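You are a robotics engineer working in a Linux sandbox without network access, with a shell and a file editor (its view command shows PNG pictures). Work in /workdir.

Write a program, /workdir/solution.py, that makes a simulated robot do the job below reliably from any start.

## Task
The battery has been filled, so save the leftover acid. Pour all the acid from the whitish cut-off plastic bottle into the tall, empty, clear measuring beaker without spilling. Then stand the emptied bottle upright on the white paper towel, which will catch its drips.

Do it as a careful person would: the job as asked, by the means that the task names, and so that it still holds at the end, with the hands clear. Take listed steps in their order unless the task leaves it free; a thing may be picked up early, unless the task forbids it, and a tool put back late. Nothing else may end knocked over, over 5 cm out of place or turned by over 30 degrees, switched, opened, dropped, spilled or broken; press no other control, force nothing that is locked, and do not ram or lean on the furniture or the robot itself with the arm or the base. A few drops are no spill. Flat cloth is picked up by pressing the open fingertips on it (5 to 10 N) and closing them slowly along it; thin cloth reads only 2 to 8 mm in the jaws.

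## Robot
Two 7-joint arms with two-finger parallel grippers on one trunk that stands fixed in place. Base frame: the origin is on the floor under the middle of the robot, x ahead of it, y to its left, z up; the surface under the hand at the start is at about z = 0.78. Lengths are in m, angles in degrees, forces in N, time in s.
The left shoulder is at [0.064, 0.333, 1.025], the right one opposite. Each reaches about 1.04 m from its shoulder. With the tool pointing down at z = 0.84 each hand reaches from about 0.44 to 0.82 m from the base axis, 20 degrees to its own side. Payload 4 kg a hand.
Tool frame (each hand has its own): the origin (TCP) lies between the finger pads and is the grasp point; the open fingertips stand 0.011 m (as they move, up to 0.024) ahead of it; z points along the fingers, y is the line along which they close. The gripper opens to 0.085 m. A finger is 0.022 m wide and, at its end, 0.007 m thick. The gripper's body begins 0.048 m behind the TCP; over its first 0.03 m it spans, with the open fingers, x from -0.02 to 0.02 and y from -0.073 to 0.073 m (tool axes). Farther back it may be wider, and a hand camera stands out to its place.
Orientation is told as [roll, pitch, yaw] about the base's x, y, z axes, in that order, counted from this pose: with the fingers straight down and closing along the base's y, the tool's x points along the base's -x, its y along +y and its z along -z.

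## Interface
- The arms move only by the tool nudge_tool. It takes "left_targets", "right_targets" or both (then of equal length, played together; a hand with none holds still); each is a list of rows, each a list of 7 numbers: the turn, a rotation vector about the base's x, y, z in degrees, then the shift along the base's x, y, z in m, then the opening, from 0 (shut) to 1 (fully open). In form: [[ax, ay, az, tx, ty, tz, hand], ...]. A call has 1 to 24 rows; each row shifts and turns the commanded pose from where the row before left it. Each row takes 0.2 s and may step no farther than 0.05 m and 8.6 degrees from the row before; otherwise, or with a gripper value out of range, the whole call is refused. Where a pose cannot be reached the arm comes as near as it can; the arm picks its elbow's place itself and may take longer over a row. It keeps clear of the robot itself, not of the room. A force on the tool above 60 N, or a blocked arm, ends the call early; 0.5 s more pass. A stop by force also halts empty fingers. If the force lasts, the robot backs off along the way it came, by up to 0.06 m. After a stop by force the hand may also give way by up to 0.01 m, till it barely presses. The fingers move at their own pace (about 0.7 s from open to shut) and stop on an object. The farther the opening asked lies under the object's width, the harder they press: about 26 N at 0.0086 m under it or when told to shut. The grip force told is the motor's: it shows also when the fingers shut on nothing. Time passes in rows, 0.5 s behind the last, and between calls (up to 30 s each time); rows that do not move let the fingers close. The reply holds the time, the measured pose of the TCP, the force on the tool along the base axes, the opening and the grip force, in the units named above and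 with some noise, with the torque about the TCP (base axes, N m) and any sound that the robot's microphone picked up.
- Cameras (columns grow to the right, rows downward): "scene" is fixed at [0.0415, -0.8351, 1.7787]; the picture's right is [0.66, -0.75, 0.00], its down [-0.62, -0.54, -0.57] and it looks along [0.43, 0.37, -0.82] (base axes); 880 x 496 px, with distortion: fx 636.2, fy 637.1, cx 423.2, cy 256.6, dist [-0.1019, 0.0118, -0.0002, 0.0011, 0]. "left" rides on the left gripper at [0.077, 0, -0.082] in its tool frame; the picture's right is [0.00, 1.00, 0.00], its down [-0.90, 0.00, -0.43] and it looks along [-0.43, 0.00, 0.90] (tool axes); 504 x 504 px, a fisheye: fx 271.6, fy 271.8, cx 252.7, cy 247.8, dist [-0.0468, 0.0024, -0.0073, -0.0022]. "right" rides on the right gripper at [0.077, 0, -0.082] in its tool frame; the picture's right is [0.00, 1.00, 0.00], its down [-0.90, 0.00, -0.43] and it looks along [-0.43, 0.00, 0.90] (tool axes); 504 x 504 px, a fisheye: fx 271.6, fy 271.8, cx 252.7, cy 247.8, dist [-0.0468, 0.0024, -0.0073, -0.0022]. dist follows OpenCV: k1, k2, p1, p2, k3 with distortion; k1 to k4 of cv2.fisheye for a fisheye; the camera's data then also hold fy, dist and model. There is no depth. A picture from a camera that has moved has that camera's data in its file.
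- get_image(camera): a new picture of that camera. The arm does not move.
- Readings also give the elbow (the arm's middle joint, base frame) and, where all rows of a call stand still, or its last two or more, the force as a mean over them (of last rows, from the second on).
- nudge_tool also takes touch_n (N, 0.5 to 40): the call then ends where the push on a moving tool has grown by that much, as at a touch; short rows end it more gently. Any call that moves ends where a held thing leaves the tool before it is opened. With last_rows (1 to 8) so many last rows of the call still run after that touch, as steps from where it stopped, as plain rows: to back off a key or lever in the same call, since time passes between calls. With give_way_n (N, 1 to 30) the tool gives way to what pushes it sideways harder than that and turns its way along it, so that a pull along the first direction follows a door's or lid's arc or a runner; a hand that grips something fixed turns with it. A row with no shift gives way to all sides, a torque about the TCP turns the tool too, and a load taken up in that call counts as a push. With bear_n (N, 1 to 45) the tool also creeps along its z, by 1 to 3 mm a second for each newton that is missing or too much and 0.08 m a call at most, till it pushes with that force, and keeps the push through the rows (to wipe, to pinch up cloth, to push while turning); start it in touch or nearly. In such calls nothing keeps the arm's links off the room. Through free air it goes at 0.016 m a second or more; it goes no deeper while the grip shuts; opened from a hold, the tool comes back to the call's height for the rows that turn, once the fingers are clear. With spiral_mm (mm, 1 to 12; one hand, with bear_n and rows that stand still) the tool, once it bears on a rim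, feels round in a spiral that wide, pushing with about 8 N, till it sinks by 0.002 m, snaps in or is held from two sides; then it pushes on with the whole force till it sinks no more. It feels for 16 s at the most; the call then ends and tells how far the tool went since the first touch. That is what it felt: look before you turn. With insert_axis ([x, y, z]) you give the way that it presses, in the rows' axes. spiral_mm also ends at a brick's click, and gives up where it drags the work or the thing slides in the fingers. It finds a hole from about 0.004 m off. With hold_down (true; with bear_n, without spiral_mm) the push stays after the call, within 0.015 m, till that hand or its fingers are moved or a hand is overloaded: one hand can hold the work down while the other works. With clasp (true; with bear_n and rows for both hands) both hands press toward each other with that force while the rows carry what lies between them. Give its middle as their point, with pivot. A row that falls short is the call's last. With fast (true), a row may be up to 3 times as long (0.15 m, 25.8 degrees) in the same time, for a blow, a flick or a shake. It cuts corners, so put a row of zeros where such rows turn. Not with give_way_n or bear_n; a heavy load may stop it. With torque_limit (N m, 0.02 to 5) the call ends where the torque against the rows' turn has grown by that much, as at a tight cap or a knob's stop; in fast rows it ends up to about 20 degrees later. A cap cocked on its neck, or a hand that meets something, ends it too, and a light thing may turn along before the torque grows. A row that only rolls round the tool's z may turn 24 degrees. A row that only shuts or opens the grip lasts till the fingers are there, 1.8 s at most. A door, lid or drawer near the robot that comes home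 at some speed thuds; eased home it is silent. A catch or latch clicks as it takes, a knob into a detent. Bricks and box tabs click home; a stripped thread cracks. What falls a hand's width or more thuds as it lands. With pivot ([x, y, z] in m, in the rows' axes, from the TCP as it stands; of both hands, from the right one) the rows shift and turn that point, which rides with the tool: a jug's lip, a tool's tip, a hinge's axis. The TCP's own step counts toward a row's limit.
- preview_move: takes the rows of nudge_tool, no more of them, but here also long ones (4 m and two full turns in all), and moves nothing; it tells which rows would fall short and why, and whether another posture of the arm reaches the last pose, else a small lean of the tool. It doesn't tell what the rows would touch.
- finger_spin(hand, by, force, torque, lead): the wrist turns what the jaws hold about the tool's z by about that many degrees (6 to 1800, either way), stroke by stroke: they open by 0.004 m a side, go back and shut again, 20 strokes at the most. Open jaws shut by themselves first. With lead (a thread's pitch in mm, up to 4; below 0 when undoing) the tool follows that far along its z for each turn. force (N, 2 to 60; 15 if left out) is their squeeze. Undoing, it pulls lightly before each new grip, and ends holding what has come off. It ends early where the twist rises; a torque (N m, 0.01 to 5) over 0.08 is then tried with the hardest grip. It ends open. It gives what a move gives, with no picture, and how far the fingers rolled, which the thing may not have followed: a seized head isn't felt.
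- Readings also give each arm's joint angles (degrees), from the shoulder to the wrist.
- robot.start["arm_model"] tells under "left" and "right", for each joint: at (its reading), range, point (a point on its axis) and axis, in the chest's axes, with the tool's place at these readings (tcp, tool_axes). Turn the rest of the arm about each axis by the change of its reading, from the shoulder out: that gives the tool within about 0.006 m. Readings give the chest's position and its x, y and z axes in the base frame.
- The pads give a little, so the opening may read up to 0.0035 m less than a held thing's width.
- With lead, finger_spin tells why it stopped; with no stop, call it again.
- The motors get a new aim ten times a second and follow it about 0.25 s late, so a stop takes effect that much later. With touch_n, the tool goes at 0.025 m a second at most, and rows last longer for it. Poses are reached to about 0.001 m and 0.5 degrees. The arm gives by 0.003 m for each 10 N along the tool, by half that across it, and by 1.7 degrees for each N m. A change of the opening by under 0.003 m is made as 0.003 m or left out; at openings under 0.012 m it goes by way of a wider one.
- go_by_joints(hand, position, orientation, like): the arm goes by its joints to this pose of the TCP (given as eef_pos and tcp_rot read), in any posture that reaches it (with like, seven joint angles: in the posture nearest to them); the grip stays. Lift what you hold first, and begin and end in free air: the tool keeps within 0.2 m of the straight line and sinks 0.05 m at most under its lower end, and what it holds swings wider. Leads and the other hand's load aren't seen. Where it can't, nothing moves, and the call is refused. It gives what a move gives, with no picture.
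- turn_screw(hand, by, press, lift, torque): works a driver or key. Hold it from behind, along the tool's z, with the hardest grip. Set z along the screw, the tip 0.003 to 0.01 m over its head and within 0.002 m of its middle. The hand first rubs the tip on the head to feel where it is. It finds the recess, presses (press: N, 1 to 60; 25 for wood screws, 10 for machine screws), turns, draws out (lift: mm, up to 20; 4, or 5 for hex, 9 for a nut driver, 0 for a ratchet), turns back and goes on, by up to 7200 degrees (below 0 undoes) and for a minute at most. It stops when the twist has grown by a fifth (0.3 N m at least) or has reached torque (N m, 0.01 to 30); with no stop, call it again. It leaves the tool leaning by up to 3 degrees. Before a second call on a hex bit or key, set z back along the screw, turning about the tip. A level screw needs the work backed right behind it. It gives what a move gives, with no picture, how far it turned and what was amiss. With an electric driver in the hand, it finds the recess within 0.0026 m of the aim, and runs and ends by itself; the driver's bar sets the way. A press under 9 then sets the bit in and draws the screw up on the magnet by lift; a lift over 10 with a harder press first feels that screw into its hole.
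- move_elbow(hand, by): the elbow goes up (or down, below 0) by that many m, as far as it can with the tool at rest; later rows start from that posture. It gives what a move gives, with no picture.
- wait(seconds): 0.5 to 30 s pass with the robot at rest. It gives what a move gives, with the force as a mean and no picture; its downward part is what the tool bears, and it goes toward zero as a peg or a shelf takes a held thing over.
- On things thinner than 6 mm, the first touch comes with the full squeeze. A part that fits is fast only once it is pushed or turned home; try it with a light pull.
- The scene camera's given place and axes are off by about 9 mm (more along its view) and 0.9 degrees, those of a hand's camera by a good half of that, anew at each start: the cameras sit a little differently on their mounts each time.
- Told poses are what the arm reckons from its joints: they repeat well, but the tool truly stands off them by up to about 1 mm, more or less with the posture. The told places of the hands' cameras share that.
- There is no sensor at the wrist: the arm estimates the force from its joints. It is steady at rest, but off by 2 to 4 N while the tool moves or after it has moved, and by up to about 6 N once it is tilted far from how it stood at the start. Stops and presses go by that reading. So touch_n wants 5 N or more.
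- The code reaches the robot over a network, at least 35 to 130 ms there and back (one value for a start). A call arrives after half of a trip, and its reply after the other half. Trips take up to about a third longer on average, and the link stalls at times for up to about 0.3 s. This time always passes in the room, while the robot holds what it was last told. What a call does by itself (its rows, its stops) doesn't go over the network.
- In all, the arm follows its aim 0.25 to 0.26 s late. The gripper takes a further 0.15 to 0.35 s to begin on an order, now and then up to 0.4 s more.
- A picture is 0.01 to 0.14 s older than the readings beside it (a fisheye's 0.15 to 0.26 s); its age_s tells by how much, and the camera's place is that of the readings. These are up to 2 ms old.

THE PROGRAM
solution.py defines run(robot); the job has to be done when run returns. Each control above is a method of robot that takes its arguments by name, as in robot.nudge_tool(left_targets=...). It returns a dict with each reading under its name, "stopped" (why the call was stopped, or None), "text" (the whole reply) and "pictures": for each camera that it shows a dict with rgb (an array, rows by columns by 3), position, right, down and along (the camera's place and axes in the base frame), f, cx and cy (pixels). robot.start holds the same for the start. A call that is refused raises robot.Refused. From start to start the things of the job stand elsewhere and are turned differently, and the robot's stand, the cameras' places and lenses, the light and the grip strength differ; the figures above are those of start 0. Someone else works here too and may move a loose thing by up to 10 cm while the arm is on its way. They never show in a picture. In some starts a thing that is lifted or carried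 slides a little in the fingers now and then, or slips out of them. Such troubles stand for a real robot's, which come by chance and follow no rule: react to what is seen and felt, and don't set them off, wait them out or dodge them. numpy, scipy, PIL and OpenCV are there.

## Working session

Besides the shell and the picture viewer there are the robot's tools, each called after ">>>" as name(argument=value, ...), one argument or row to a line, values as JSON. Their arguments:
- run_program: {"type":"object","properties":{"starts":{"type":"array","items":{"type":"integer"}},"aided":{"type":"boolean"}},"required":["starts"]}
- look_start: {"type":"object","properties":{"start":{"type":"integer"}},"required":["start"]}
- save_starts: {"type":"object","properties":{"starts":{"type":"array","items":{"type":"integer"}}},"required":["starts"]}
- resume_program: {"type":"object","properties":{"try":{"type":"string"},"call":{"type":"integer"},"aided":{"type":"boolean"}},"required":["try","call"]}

Start 0 reads:
time_s: 0.0
left_eef_pos: [0.3715, -0.0553, 1.1513]
left_tcp_rot: [0.0, 0.0, -0.1]
left_contact_force: [0.0, 0.0, 0.0]
left_torque: [0.0, 0.0, 0.0]
left_grip_width: 0.0853
left_finger_force: 0.0
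left_joint angles: [52.5, 26.2, 3.1, 53.0, -1.5, 100.8, 130.2]
left_elbow: [0.1779, 0.1849, 1.4021]
right_eef_pos: [0.3979, -0.4841, 1.1511]
right_tcp_rot: [0.0, 0.0, 0.0]
right_contact_force: [0.0, 0.0, 0.0]
right_torque: [0.0, 0.0, 0.0]
right_grip_width: 0.0853
right_finger_force: 0.0
right_joint angles: [0.3, 8.0, 30.2, 79.5, -4.0, 93.6, -150.6]
right_elbow: [0.1219, -0.336, 1.441]
chest position: [-0.0, -0.0, 1.0247]
chest axes: [[1.0, -0.0002, 0.0], [0.0002, 1.0, 0.0], [0.0, 0.0, 1.0]]
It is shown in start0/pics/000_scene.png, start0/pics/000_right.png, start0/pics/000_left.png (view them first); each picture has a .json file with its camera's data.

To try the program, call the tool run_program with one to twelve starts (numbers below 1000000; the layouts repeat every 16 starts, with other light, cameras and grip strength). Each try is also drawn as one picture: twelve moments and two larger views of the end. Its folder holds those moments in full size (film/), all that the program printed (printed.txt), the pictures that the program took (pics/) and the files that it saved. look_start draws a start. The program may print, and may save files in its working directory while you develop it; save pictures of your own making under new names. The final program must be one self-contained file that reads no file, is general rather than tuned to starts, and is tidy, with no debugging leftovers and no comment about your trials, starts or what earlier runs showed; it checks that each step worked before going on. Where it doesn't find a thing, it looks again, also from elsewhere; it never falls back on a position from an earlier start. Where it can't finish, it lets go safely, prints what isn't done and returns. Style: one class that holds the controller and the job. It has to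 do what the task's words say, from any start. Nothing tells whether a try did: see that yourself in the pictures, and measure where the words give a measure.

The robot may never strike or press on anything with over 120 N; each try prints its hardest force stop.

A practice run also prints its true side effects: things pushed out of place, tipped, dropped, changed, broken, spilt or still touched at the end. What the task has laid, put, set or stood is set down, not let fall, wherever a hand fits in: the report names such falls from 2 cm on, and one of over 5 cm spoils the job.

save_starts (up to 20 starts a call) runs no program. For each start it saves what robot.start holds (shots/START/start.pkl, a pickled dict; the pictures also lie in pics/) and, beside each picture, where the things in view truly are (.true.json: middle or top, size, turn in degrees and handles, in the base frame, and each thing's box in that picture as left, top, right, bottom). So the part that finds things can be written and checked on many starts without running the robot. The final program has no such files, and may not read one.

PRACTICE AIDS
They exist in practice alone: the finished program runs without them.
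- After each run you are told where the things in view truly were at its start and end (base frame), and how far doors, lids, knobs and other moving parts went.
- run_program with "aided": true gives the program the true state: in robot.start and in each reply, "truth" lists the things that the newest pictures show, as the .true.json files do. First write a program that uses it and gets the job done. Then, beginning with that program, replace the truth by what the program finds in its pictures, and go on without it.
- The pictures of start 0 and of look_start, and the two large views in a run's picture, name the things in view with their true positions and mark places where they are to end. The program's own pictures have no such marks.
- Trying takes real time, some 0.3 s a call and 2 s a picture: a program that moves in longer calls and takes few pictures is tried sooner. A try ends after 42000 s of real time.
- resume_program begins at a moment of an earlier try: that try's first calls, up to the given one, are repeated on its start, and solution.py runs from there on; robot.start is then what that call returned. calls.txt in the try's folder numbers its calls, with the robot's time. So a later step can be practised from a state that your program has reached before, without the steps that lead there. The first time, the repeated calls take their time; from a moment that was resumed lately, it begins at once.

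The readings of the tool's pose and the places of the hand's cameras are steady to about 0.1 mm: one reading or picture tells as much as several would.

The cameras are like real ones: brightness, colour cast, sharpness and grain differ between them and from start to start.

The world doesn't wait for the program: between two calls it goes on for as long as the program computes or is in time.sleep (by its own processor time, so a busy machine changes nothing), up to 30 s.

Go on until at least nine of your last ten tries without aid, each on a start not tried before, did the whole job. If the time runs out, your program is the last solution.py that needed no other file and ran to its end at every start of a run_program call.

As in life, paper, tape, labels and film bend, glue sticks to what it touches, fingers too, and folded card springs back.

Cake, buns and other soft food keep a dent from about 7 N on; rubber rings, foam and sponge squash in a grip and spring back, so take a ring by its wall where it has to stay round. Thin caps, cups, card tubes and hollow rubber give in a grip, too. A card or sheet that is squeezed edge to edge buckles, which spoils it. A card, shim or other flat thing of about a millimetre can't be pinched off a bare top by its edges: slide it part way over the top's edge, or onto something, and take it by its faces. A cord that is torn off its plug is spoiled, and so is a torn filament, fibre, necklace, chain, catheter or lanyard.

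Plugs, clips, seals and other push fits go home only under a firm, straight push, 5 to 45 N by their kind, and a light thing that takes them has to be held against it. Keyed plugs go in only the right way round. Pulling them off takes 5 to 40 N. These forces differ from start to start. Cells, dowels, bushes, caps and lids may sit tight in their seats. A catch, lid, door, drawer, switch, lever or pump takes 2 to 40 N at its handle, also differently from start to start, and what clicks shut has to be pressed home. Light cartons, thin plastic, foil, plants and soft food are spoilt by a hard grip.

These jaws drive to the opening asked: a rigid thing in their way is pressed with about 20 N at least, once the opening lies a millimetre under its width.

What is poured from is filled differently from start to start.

```bash
cd /workdir; ls -laR . | head -50; cat start0/pics/*.json; nproc; python3 -c "import cv2, scipy, numpy; print(cv2.__version__, scipy.__version__, numpy.__version__)"; pip list 2>/dev/null
```

```text
.:
total 16
drwxr-xr-x  4 agent agent 4096 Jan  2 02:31 .
drwxr-xr-x 22 root  root  4096 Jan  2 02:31 ..
drwxr-xr-x  2 agent agent 4096 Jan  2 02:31 pics
drwxr-xr-x  3 agent agent 4096 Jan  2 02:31 start0

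./pics:
total 8
drwxr-xr-x 2 agent agent 4096 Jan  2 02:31 .
drwxr-xr-x 4 agent agent 4096 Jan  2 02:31 ..

./start0:
total 12
drwxr-xr-x 3 agent agent 4096 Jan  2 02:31 .
drwxr-xr-x 4 agent agent 4096 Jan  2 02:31 ..
drwxr-xr-x 2 agent agent 4096 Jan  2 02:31 pics

./start0/pics:
total 1512
drwxr-xr-x 2 agent agent   4096 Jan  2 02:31 .
drwxr-xr-x 3 agent agent   4096 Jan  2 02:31 ..
-rw-r--r-- 1 agent agent    276 Jan  1  1970 000_left.json
-rw-r--r-- 1 agent agent 385677 Jan  1  1970 000_left.png
-rw-r--r-- 1 agent agent    275 Jan  1  1970 000_right.json
-rw-r--r-- 1 agent agent 415630 Jan  1  1970 000_right.png
-rw-r--r-- 1 agent agent    278 Jan  1  1970 000_scene.json
-rw-r--r-- 1 agent agent 717405 Jan  1  1970 000_scene.png
{"position": [0.2937, -0.0561, 1.2324], "right": [0.0032, 1.0, -0.0004], "down": [0.9032, -0.0026, 0.4291], "along": [0.4291, -0.0017, -0.9032], "f": 271.6, "cx": 252.7, "cy": 247.8, "fy": 271.8, "dist": [-0.0468, 0.0024, -0.0073, -0.0022], "model": "fisheye", "age_s": 0.258}{"position": [0.3212, -0.4847, 1.2329], "right": [0.0015, 1.0, 0.0002], "down": [0.9029, -0.0014, 0.4298], "along": [0.4298, -0.0005, -0.9029], "f": 271.6, "cx": 252.7, "cy": 247.8, "fy": 271.8, "dist": [-0.0468, 0.0024, -0.0073, -0.0022], "model": "fisheye", "age_s": 0.251}{"position": [0.0415, -0.8351, 1.7787], "right": [0.6571, -0.7538, 0.0], "down": [-0.6201, -0.5406, -0.5685], "along": [0.4285, 0.3735, -0.8227], "f": 636.2, "cx": 423.2, "cy": 256.6, "fy": 637.1, "dist": [-0.1019, 0.0118, -0.0002, 0.0011, 0], "model": "radial", "age_s": 0.043}2
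4.12.0 1.16.1 2.3.5
```

View /workdir/start0/pics/000_scene.png

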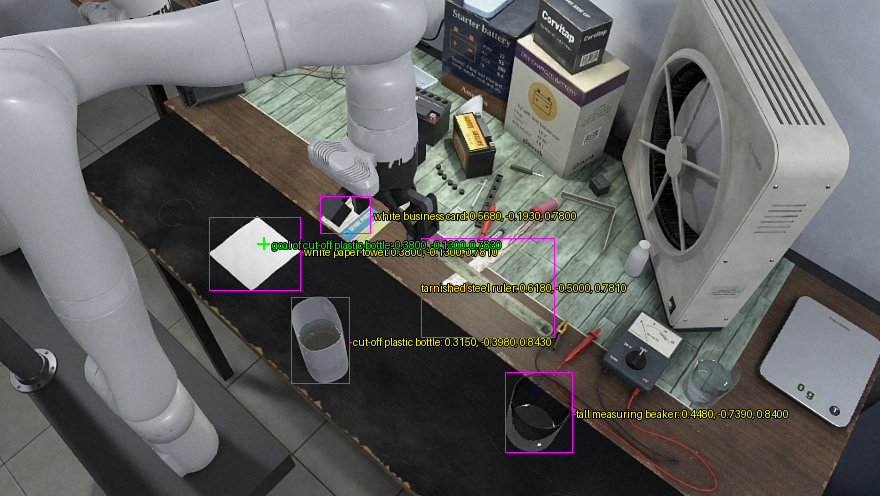

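View /workdir/start0/pics/000_right.png

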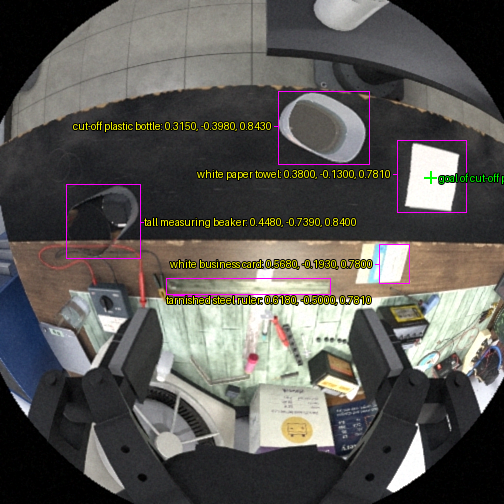

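View /workdir/start0/pics/000_left.png

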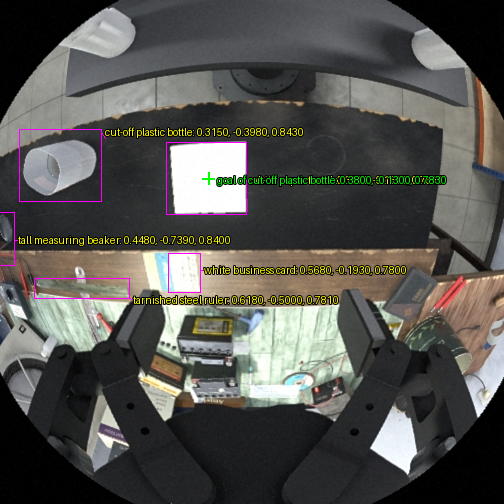

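>>> save_starts(
  starts=[0,1,2,3,4,5,6,7,8,9,10,11,12,13,14,15],
)

```text
shots/0: start.pkl, pics/000_scene.true.json, pics/000_right.true.json, pics/000_left.true.json
shots/1: start.pkl, pics/000_scene.true.json, pics/000_right.true.json, pics/000_left.true.json
shots/2: start.pkl, pics/000_scene.true.json, pics/000_right.true.json, pics/000_left.true.json
shots/3: start.pkl, pics/000_scene.true.json, pics/000_right.true.json, pics/000_left.true.json
shots/4: start.pkl, pics/000_scene.true.json, pics/000_right.true.json, pics/000_left.true.json
shots/5: start.pkl, pics/000_scene.true.json, pics/000_right.true.json, pics/000_left.true.json
shots/6: start.pkl, pics/000_scene.true.json, pics/000_right.true.json, pics/000_left.true.json
shots/7: start.pkl, pics/000_scene.true.json, pics/000_right.true.json, pics/000_left.true.json
shots/8: start.pkl, pics/000_scene.true.json, pics/000_right.true.json, pics/000_left.true.json
shots/9: start.pkl, pics/000_scene.true.json, pics/000_right.true.json, pics/000_left.true.json
shots/10: start.pkl, pics/000_scene.true.json, pics/000_right.true.json, pics/000_left.true.json
shots/11: start.pkl, pics/000_scene.true.json, pics/000_right.true.json, pics/000_left.true.json
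shots/12: start.pkl, pics/000_scene.true.json, pics/000_right.true.json, pics/000_left.true.json
shots/13: start.pkl, pics/000_scene.true.json, pics/000_right.true.json, pics/000_left.true.json
shots/14: start.pkl, pics/000_scene.true.json, pics/000_right.true.json, pics/000_left.true.json
shots/15: start.pkl, pics/000_scene.true.json, pics/000_right.true.json, pics/000_left.true.json
```

```bash
cd /workdir; ls shots/0 shots/0/pics; cat shots/0/pics/000_scene.true.json; python3 -c "
import pickle
s=pickle.load(open('shots/0/start.pkl','rb'))
for k,v in s.items():
    if k=='pictures':
        for c,p in v.items(): print(c,{a:(b if a!='rgb' else b.shape) for a,b in p.items()})
    else: print(k,v)
"
```

```text
shots/0:
pics
start.pkl

shots/0/pics:
000_left.json
000_left.png
000_left.true.json
000_right.json
000_right.png
000_right.true.json
000_scene.json
000_scene.png
000_scene.true.json
{"time_s": 0.0, "things": [{"name": "cut-off plastic bottle", "centre": [0.315, -0.398, 0.843], "size": [0.098, 0.072, 0.125], "yaw": -115.0, "tilt": 0, "foot_top_z": [0.78, 0.905], "box": [291, 297, 349, 383]}, {"name": "tall measuring beaker", "centre": [0.448, -0.739, 0.84], "size": [0.09, 0.088, 0.12], "yaw": 118.0, "tilt": 0, "foot_top_z": [0.78, 0.9], "box": [505, 372, 572, 452]}, {"name": "white paper towel", "centre": [0.38, -0.13, 0.781], "corners": [[0.442, -0.195, 0.78], [0.442, -0.066, 0.782], [0.318, -0.065, 0.783], [0.318, -0.195, 0.784]], "top_z": 0.784, "own_corners": [[0.318, -0.065, 0.783], [0.318, -0.195, 0.784], [0.442, -0.195, 0.78], [0.442, -0.066, 0.782]], "lies_open": 1.0, "box": [209, 217, 300, 290]}, {"name": "tarnished steel ruler", "centre": [0.618, -0.5, 0.781], "size": [0.33, 0.03, 0.001], "yaw": -91.0, "tilt": 0, "foot_top_z": [0.78, 0.783], "box": [421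, 238, 554, 337]}, {"name": "white business card", "centre": [0.568, -0.193, 0.78], "size": [0.09, 0.055, 0.0], "yaw": 0.0, "tilt": 0, "foot_top_z": [0.78, 0.78], "box": [320, 196, 370, 233]}]}stopped None
text time_s: 0.0
left_eef_pos: [0.3715, -0.0553, 1.1513]
left_tcp_rot: [0.0, 0.0, -0.1]
left_contact_force: [0.0, 0.0, 0.0]
left_torque: [0.0, 0.0, 0.0]
left_grip_width: 0.0853
left_finger_force: 0.0
left_joint angles: [52.5, 26.2, 3.1, 53.0, -1.5, 100.8, 130.2]
left_elbow: [0.1779, 0.1849, 1.4021]
right_eef_pos: [0.3979, -0.4841, 1.1511]
right_tcp_rot: [0.0, 0.0, 0.0]
right_contact_force: [0.0, 0.0, 0.0]
right_torque: [0.0, 0.0, 0.0]
right_grip_width: 0.0853
right_finger_force: 0.0
right_joint angles: [0.3, 8.0, 30.2, 79.5, -4.0, 93.6, -150.6]
right_elbow: [0.1219, -0.336, 1.441]
chest position: [-0.0, -0.0, 1.0247]
chest axes: [[1.0, -0.0002, 0.0], [0.0002, 1.0, 0.0], [0.0, 0.0, 1.0]]
time_s 0.0
left_eef_pos [0.3715, -0.0553, 1.1513]
left_tcp_rot [0.0, 0.0, -0.1]
left_contact_force [0.0, 0.0, 0.0]
left_torque [0.0, 0.0, 0.0]
left_grip_width 0.0853
left_finger_force 0.0
left_joint angles [52.5, 26.2, 3.1, 53.0, -1.5, 100.8, 130.2]
left_elbow [0.1779, 0.1849, 1.4021]
right_eef_pos [0.3979, -0.4841, 1.1511]
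right_tcp_rot [0.0, 0.0, 0.0]
right_contact_force [0.0, 0.0, 0.0]
right_torque [0.0, 0.0, 0.0]
right_grip_width 0.0853
right_finger_force 0.0
right_joint angles [0.3, 8.0, 30.2, 79.5, -4.0, 93.6, -150.6]
right_elbow [0.1219, -0.336, 1.441]
chest position [-0.0, -0.0, 1.0247]
chest axes [[1.0, -0.0002, 0.0], [0.0002, 1.0, 0.0], [0.0, 0.0, 1.0]]
scene {'position': array([ 0.0415, -0.8351,  1.7787]), 'right': array([ 0.6571, -0.7538,  0.    ]), 'down': array([-0.6201, -0.5406, -0.5685]), 'along': array([ 0.4285,  0.3735, -0.8227]), 'f': 636.2, 'cx': 423.2, 'cy': 256.6, 'fy': 637.1, 'dist': array([-0.1019,  0.0118, -0.0002,  0.0011,  0.    ]), 'model': 'radial', 'age_s': 0.043, 'rgb': (496, 880, 3)}
right {'position': array([ 0.3212, -0.4847,  1.2329]), 'right': array([1.5e-03, 1.0e+00, 2.0e-04]), 'down': array([ 0.9029, -0.0014,  0.4298]), 'along': array([ 4.298e-01, -5.000e-04, -9.029e-01]), 'f': 271.6, 'cx': 252.7, 'cy': 247.8, 'fy': 271.8, 'dist': array([-0.0468,  0.0024, -0.0073, -0.0022]), 'model': 'fisheye', 'age_s': 0.251, 'rgb': (504, 504, 3)}
left {'position': array([ 0.2937, -0.0561,  1.2324]), 'right': array([ 3.2e-03,  1.0e+00, -4.0e-04]), 'down': array([ 0.9032, -0.0026,  0.4291]), 'along': array([ 0.4291, -0.0017, -0.9032]), 'f': 271.6, 'cx': 252.7, 'cy': 247.8, 'fy': 271.8, 'dist': array([-0.0468,  0.0024, -0.0073, -0.0022]), 'model': 'fisheye', 'age_s': 0.258, 'rgb': (504, 504, 3)}
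arm_model {'left': {'at': [52.45, 26.25, 3.14, 53.0, -1.45, 100.76, 130.2], 'range': [[-175.0, 175.0], [-126.0, 126.0], [-175.0, 175.0], [2.0, 145.0], [-175.0, 175.0], [-117.0, 117.0], [-175.0, 175.0]], 'point': [[0.06, 0.33, -0.1284], [0.0643, 0.3333, 0.0], [0.126, 0.2634, 0.1887], [0.1779, 0.1855, 0.3772], [0.3049, 0.0248, 0.4161], [0.3718, -0.055, 0.4359], [0.3716, -0.0552, 0.2684]], 'axis': [[0.0, 0.0, -1.0], [0.7928, 0.6094, 0.0], [0.2695, -0.3506, 0.8969], [0.7618, 0.6474, 0.0242], [0.6327, -0.7514, 0.1871], [0.765, 0.644, -0.0007], [-0.0003, -0.0008, -1.0]], 'slides': [False, False, False, False, False, False, False], 'tcp': [0.3715, -0.0553, 0.1264], 'tool_axes': [[-1.0, 0.0018, 0.0003], [0.0018, 1.0, -0.0008], [-0.0003, -0.0008, -1.0]]}, 'right': {'at': [0.31, 7.97, 30.24, 79.46, -4.03, 93.64, -150.57], 'range': [[-175.0, 175.0], [-126.0, 126.0], [-175.0, 175.0], [2.0, 145.0], [-175.0, 175.0], [-117.0, 117.0], [-175.0, 175.0]], 'point': [[0.06, -0.33, -0.1284], [0.06, -0.3354, 0.0], [0.0892, -0.3416, 0.2083], [0.1216, -0.3359, 0.4162], [0.3059, -0.4326, 0.429], [0.3981, -0.4844, 0.4357], [0.3981, -0.4842, 0.2683]], 'axis': [[0.0, 0.0, 1.0], [-0.0054, 1.0, 0.0], [-0.1387, -0.0007, -0.9903], [0.4941, 0.8666, -0.0699], [-0.8692, 0.4904, -0.0634], [0.4914, 0.8709, 0.0003], [0.0, -0.0003, 1.0]], 'slides': [False, False, False, False, False, False, False], 'tcp': [0.3981, -0.4842, 0.1262], 'tool_axes': [[-1.0, 0.0001, 0.0], [0.0001, 1.0, 0.0003], [0.0, 0.0003, -1.0]]}}
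```

```bash
cd /workdir; cat > show_truth.py <<'E'
import json,pickle,sys
for i in map(int,sys.argv[1:]):
    s=pickle.load(open(f'shots/{i}/start.pkl','rb'))
    th={}
    for c in ['scene','left','right']:
        for t in json.load(open(f'shots/{i}/pics/000_{c}.true.json'))['things']:
            th.setdefault(t['name'],dict(t,cams=[]))['cams'].append(c[0])
    print(i,'L',s['left_eef_pos'],s['left_tcp_rot'],'R',s['right_eef_pos'],s['right_tcp_rot'],'cam',s['pictures']['scene']['position'])
    for n,t in th.items():
        print('   ',n,t['centre'],t.get('size'),t.get('yaw'),t.get('foot_top_z'),t.get('corners',''),''.join(t['cams']))
E
python3 show_truth.py $(seq 0 15)
python3 -c "
from PIL import Image
for c,w,h,n in [('scene',880,496,2),('right',504,504,4),('left',504,504,4)]:
  per=8 if c=='scene' else 16
  for k in range(16//per):
    im=Image.new('RGB',(w*n,h*(per//n)))
    for j in range(per):
        im.paste(Image.open(f'shots/{k*per+j}/pics/000_{c}.png'),((j%n)*w,(j//n)*h))
    im.save(f'pics/all_{c}{k}.png')
"
```

```text
0 L [0.3715, -0.0553, 1.1513] [0.0, 0.0, -0.1] R [0.3979, -0.4841, 1.1511] [0.0, 0.0, 0.0] cam [ 0.0415 -0.8351  1.7787]
    cut-off plastic bottle [0.315, -0.398, 0.843] [0.098, 0.072, 0.125] -115.0 [0.78, 0.905]  slr
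    tall measuring beaker [0.448, -0.739, 0.84] [0.09, 0.088, 0.12] 118.0 [0.78, 0.9]  slr
    white paper towel [0.38, -0.13, 0.781] None None None [[0.442, -0.195, 0.78], [0.442, -0.066, 0.782], [0.318, -0.065, 0.783], [0.318, -0.195, 0.784]] slr
    tarnished steel ruler [0.618, -0.5, 0.781] [0.33, 0.03, 0.001] -91.0 [0.78, 0.783]  slr
    white business card [0.568, -0.193, 0.78] [0.09, 0.055, 0.0] 0.0 [0.78, 0.78]  slr
1 L [0.4596, -0.0185, 1.1513] [-0.1, -0.1, 0.0] R [0.2883, -0.3577, 1.2399] [0.2, 0.0, 0.2] cam [ 0.5814 -0.8974  1.5761]
    cut-off plastic bottle [0.441, -0.401, 0.843] [0.098, 0.072, 0.125] -80.0 [0.78, 0.905]  slr
    tall measuring beaker [0.405, -0.596, 0.84] [0.09, 0.088, 0.12] -117.0 [0.78, 0.9]  slr
    white paper towel [0.38, -0.08, 0.781] None None None [[0.442, -0.145, 0.78], [0.442, -0.016, 0.782], [0.318, -0.015, 0.783], [0.318, -0.145, 0.784]] slr
    white business card [0.568, -0.143, 0.78] [0.09, 0.055, 0.0] 0.0 [0.78, 0.78]  slr
    blue T-handle wrench [0.664, -0.067, 0.786] [0.157, 0.081, 0.02] -114.0 [0.77, 0.803]  slr
    open motorcycle battery [0.711, -0.103, 0.824] [0.113, 0.07, 0.088] -91.0 [0.78, 0.868]  slr
    blue and yellow business card [0.568, -0.199, 0.78] [0.09, 0.055, 0.0] 0.0 [0.78, 0.78]  slr
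2 L [0.4596, -0.014, 1.151] [0.0, 0.0, 0.0] R [0.3525, -0.5094, 1.1789] [0.0, 0.0, 0.2] cam [ 0.9645 -0.366   1.5805]
    cut-off plastic bottle [0.416, -0.447, 0.843] [0.098, 0.072, 0.125] 25.0 [0.78, 0.905]  slr
    tall measuring beaker [0.336, -0.674, 0.84] [0.09, 0.088, 0.12] -48.0 [0.78, 0.9]  slr
    white paper towel [0.38, -0.18, 0.781] None None None [[0.442, -0.245, 0.78], [0.442, -0.116, 0.782], [0.318, -0.115, 0.783], [0.318, -0.245, 0.784]] slr
    blue T-handle wrench [0.664, -0.167, 0.786] [0.157, 0.081, 0.02] -114.0 [0.77, 0.803]  slr
    white business card [0.568, -0.243, 0.78] [0.09, 0.055, 0.0] 0.0 [0.78, 0.78]  slr
3 L [0.3706, -0.0653, 1.1507] [0.1, 0.0, 0.0] R [0.4303, -0.4561, 1.1518] [-0.2, -0.1, 0.1] cam [ 0.044  -0.745   1.7249]
    cut-off plastic bottle [0.486, -0.399, 0.843] [0.098, 0.072, 0.125] 86.0 [0.78, 0.905]  slr
    tall measuring beaker [0.467, -0.655, 0.84] [0.09, 0.088, 0.12] -180.0 [0.78, 0.9]  slr
    white paper towel [0.38, -0.13, 0.781] None None None [[0.442, -0.195, 0.78], [0.442, -0.066, 0.782], [0.318, -0.065, 0.783], [0.318, -0.195, 0.784]] slr
    tarnished steel ruler [0.618, -0.5, 0.781] [0.33, 0.03, 0.001] -91.0 [0.78, 0.783]  slr
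    white business card [0.568, -0.193, 0.78] [0.09, 0.055, 0.0] 0.0 [0.78, 0.78]  slr
    blue and yellow business card [0.568, -0.249, 0.78] [0.09, 0.055, 0.0] 0.0 [0.78, 0.78]  slr
4 L [0.4571, -0.0496, 1.1514] [0.0, 0.0, -0.1] R [0.454, -0.4695, 1.1512] [0.0, -0.1, -0.1] cam [ 0.1142 -0.7324  1.6503]
    cut-off plastic bottle [0.299, -0.313, 0.843] [0.098, 0.072, 0.125] -78.0 [0.78, 0.905]  slr
    tall measuring beaker [0.467, -0.456, 0.84] [0.09, 0.088, 0.12] -143.0 [0.78, 0.9]  slr
    white paper towel [0.38, -0.13, 0.781] None None None [[0.442, -0.195, 0.78], [0.442, -0.066, 0.782], [0.318, -0.065, 0.783], [0.318, -0.195, 0.784]] slr
    tarnished steel ruler [0.618, -0.5, 0.781] [0.33, 0.03, 0.001] -91.0 [0.78, 0.783]  slr
    white business card [0.568, -0.193, 0.78] [0.09, 0.055, 0.0] 0.0 [0.78, 0.78]  slr
    blue T-handle wrench [0.664, -0.117, 0.786] [0.157, 0.081, 0.02] -114.0 [0.77, 0.803]  slr
    open motorcycle battery [0.711, -0.153, 0.824] [0.113, 0.07, 0.088] -91.0 [0.78, 0.868]  slr
    blue and yellow business card [0.568, -0.249, 0.78] [0.09, 0.055, 0.0] 0.0 [0.78, 0.78]  slr
    wide syringe plunger [0.7, -0.459, 0.788] None None None  slr
    bright steel ruler [0.698, -0.481, 0.78] [0.28, 0.029, 0.001] 172.0 [0.78, 0.781]  slr
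    wide syringe [0.733, -0.461, 0.787] [0.092, 0.028, 0.016] -4.0 [0.777, 0.797]  slr
    voltmeter clip [0.622, -0.67, 0.785] [0.067, 0.011, 0.01] 5.0 [0.78, 0.79]  slr
5 L [0.3756, -0.0251, 1.2211] [-0.1, 0.0, 0.0] R [0.355, -0.5489, 1.1509] [-0.1, 0.1, 0.1] cam [ 0.6074 -0.8487  1.6013]
    cut-off plastic bottle [0.362, -0.454, 0.843] [0.098, 0.072, 0.125] 74.0 [0.78, 0.905]  slr
    tall measuring beaker [0.33, -0.628, 0.84] [0.09, 0.088, 0.12] -21.0 [0.78, 0.9]  slr
    white paper towel [0.38, -0.18, 0.781] None None None [[0.442, -0.245, 0.78], [0.442, -0.116, 0.782], [0.318, -0.115, 0.783], [0.318, -0.245, 0.784]] slr
6 L [0.37, -0.0693, 1.1513] [0.0, -0.1, 0.1] R [0.4067, -0.4772, 1.1517] [-0.1, -0.1, 0.1] cam [ 0.7497 -0.5627  1.6778]
    cut-off plastic bottle [0.35, -0.428, 0.843] [0.098, 0.072, 0.125] 102.0 [0.78, 0.905]  slr
    tall measuring beaker [0.395, -0.558, 0.84] [0.09, 0.088, 0.12] 59.0 [0.78, 0.9]  slr
    white paper towel [0.38, -0.13, 0.781] None None None [[0.442, -0.195, 0.78], [0.442, -0.066, 0.782], [0.318, -0.065, 0.783], [0.318, -0.195, 0.784]] slr
    tarnished steel ruler [0.618, -0.5, 0.781] [0.33, 0.03, 0.001] -91.0 [0.78, 0.783]  slr
    white business card [0.568, -0.193, 0.78] [0.09, 0.055, 0.0] 0.0 [0.78, 0.78]  slr
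7 L [0.46, -0.0073, 1.1504] [0.0, 0.0, 0.0] R [0.4055, -0.473, 1.1754] [0.0, 0.0, 0.0] cam [ 0.7353 -0.1797  1.6619]
    cut-off plastic bottle [0.295, -0.271, 0.843] [0.098, 0.072, 0.125] 176.0 [0.78, 0.905]  slr
    tall measuring beaker [0.242, -0.451, 0.84] [0.09, 0.088, 0.12] 134.0 [0.78, 0.9]  slr
    white paper towel [0.33, -0.08, 0.781] None None None [[0.392, -0.145, 0.78], [0.392, -0.016, 0.782], [0.268, -0.015, 0.783], [0.268, -0.145, 0.784]] slr
    blue T-handle wrench [0.614, -0.067, 0.786] [0.157, 0.081, 0.02] -114.0 [0.77, 0.803]  slr
    white business card [0.518, -0.143, 0.78] [0.09, 0.055, 0.0] 0.0 [0.78, 0.78]  slr
    open motorcycle battery [0.661, -0.103, 0.824] [0.113, 0.07, 0.088] -91.0 [0.78, 0.868]  slr
    blue and yellow business card [0.518, -0.199, 0.78] [0.09, 0.055, 0.0] 0.0 [0.78, 0.78]  slr
    tarnished steel ruler [0.568, -0.45, 0.781] [0.33, 0.03, 0.001] -91.0 [0.78, 0.783]  slr
    voltmeter clip [0.572, -0.62, 0.785] [0.067, 0.011, 0.01] 5.0 [0.78, 0.79]  slr
8 L [0.4598, -0.0058, 1.1509] [-0.1, 0.0, 0.0] R [0.2569, -0.382, 1.2309] [0.0, -0.2, -0.1] cam [ 0.6439 -0.8139  1.5766]
    cut-off plastic bottle [0.483, -0.317, 0.843] [0.098, 0.072, 0.125] 95.0 [0.78, 0.905]  slr
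    tall measuring beaker [0.494, -0.518, 0.84] [0.09, 0.088, 0.12] -15.0 [0.78, 0.9]  slr
    white paper towel [0.43, -0.08, 0.781] None None None [[0.492, -0.145, 0.78], [0.492, -0.016, 0.782], [0.368, -0.015, 0.783], [0.368, -0.145, 0.784]] slr
    white business card [0.618, -0.143, 0.78] [0.09, 0.055, 0.0] 0.0 [0.78, 0.78]  slr
    blue and yellow business card [0.618, -0.199, 0.78] [0.09, 0.055, 0.0] 0.0 [0.78, 0.78]  slr
9 L [0.4581, -0.0406, 1.1516] [-0.1, 0.0, 0.0] R [0.4198, -0.4439, 1.151] [-0.3, 0.2, 0.2] cam [ 0.8226 -0.7878  1.5869]
    cut-off plastic bottle [0.519, -0.337, 0.843] [0.098, 0.072, 0.125] 140.0 [0.78, 0.905]  slr
    tall measuring beaker [0.518, -0.596, 0.84] [0.09, 0.088, 0.12] 18.0 [0.78, 0.9]  slr
    white paper towel [0.43, -0.13, 0.781] None None None [[0.492, -0.195, 0.78], [0.492, -0.066, 0.782], [0.368, -0.065, 0.783], [0.368, -0.195, 0.784]] slr
    white business card [0.618, -0.192, 0.78] [0.09, 0.055, 0.0] 1.0 [0.78, 0.78]  slr
    tarnished steel ruler [0.668, -0.5, 0.781] [0.33, 0.03, 0.001] -91.0 [0.78, 0.783]  slr
10 L [0.4593, -0.0161, 1.1511] [0.0, 0.0, 0.0] R [0.3923, -0.4892, 1.1514] [-0.1, -0.1, 0.1] cam [ 0.8274 -0.3255  1.682 ]
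    cut-off plastic bottle [0.395, -0.37, 0.843] [0.098, 0.072, 0.125] -24.0 [0.78, 0.905]  slr
    tall measuring beaker [0.377, -0.574, 0.84] [0.09, 0.088, 0.12] 156.0 [0.78, 0.9]  slr
    white paper towel [0.38, -0.13, 0.781] None None None [[0.442, -0.195, 0.78], [0.442, -0.066, 0.782], [0.318, -0.065, 0.783], [0.318, -0.195, 0.784]] slr
    white business card [0.568, -0.193, 0.78] [0.09, 0.055, 0.0] 0.0 [0.78, 0.78]  slr
    blue T-handle wrench [0.664, -0.117, 0.786] [0.157, 0.081, 0.02] -114.0 [0.77, 0.803]  slr
    tarnished steel ruler [0.618, -0.5, 0.781] [0.33, 0.03, 0.001] -91.0 [0.78, 0.783]  slr
    open motorcycle battery [0.711, -0.153, 0.824] [0.113, 0.07, 0.088] -91.0 [0.78, 0.868]  slr
11 L [0.3718, -0.057, 1.1515] [-0.1, 0.0, 0.0] R [0.4137, -0.4714, 1.1508] [0.0, 0.0, -0.1] cam [ 0.1642 -0.7692  1.6279]
    cut-off plastic bottle [0.333, -0.348, 0.843] [0.098, 0.072, 0.125] -178.0 [0.78, 0.905]  slr
    tall measuring beaker [0.373, -0.488, 0.84] [0.09, 0.088, 0.12] -175.0 [0.78, 0.9]  slr
    white paper towel [0.38, -0.18, 0.781] None None None [[0.442, -0.245, 0.78], [0.442, -0.116, 0.782], [0.318, -0.115, 0.783], [0.318, -0.245, 0.784]] slr
    tarnished steel ruler [0.618, -0.55, 0.781] [0.33, 0.03, 0.001] -91.0 [0.78, 0.783]  slr
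    blue and yellow business card [0.568, -0.299, 0.78] [0.09, 0.055, 0.0] 0.0 [0.78, 0.78]  slr
12 L [0.4584, -0.0374, 1.1508] [0.0, 0.0, -0.1] R [0.3571, -0.4097, 1.207] [0.0, 0.0, 0.0] cam [-0.2645 -1.0074  1.6179]
    cut-off plastic bottle [0.343, -0.316, 0.843] [0.098, 0.072, 0.125] 91.0 [0.78, 0.905]  slr
    tall measuring beaker [0.463, -0.433, 0.84] [0.09, 0.088, 0.12] 19.0 [0.78, 0.9]  slr
    white paper towel [0.38, -0.08, 0.781] None None None [[0.442, -0.145, 0.78], [0.442, -0.016, 0.782], [0.318, -0.015, 0.783], [0.318, -0.145, 0.784]] slr
    white business card [0.568, -0.143, 0.78] [0.09, 0.055, 0.0] 0.0 [0.78, 0.78]  slr
    blue and yellow business card [0.568, -0.199, 0.78] [0.09, 0.055, 0.0] 0.0 [0.78, 0.78]  slr
    open motorcycle battery [0.711, -0.103, 0.824] [0.113, 0.07, 0.088] -91.0 [0.78, 0.868]  slr
    blue T-handle wrench [0.664, -0.067, 0.786] [0.157, 0.081, 0.02] -114.0 [0.77, 0.803]  slr
13 L [0.3702, -0.0672, 1.1734] [0.0, 0.0, 0.0] R [0.3159, -0.3339, 1.2059] [0.0, 0.0, 0.0] cam [ 0.1083 -0.8013  1.542 ]
    cut-off plastic bottle [0.411, -0.394, 0.843] [0.098, 0.072, 0.125] 82.0 [0.78, 0.905]  slr
    tall measuring beaker [0.288, -0.459, 0.84] [0.09, 0.088, 0.12] 172.0 [0.78, 0.9]  slr
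    white paper towel [0.38, -0.18, 0.781] None None None [[0.442, -0.245, 0.78], [0.442, -0.116, 0.782], [0.318, -0.115, 0.783], [0.318, -0.245, 0.784]] slr
14 L [0.3719, -0.0556, 1.1511] [0.0, 0.0, 0.0] R [0.3294, -0.4324, 1.1963] [0.0, 0.1, -0.1] cam [ 0.7497 -0.5426  1.5715]
    cut-off plastic bottle [0.298, -0.277, 0.843] [0.098, 0.072, 0.125] 149.0 [0.78, 0.905]  slr
    tall measuring beaker [0.379, -0.44, 0.84] [0.09, 0.088, 0.12] -121.0 [0.78, 0.9]  slr
    white paper towel [0.38, -0.13, 0.781] None None None [[0.442, -0.195, 0.78], [0.442, -0.066, 0.782], [0.318, -0.065, 0.783], [0.318, -0.195, 0.784]] slr
    white business card [0.568, -0.193, 0.78] [0.09, 0.055, 0.0] 0.0 [0.78, 0.78]  slr
15 L [0.3755, -0.0234, 1.2234] [0.0, 0.0, 0.0] R [0.3716, -0.3981, 1.1869] [0.0, -0.2, -0.2] cam [ 0.7824 -0.4491  1.6859]
    cut-off plastic bottle [0.309, -0.305, 0.843] [0.098, 0.072, 0.125] 23.0 [0.78, 0.905]  slr
    tall measuring beaker [0.375, -0.589, 0.84] [0.09, 0.088, 0.12] -178.0 [0.78, 0.9]  slr
    white paper towel [0.38, -0.13, 0.781] None None None [[0.442, -0.195, 0.78], [0.442, -0.066, 0.782], [0.318, -0.065, 0.783], [0.318, -0.195, 0.784]] slr
```

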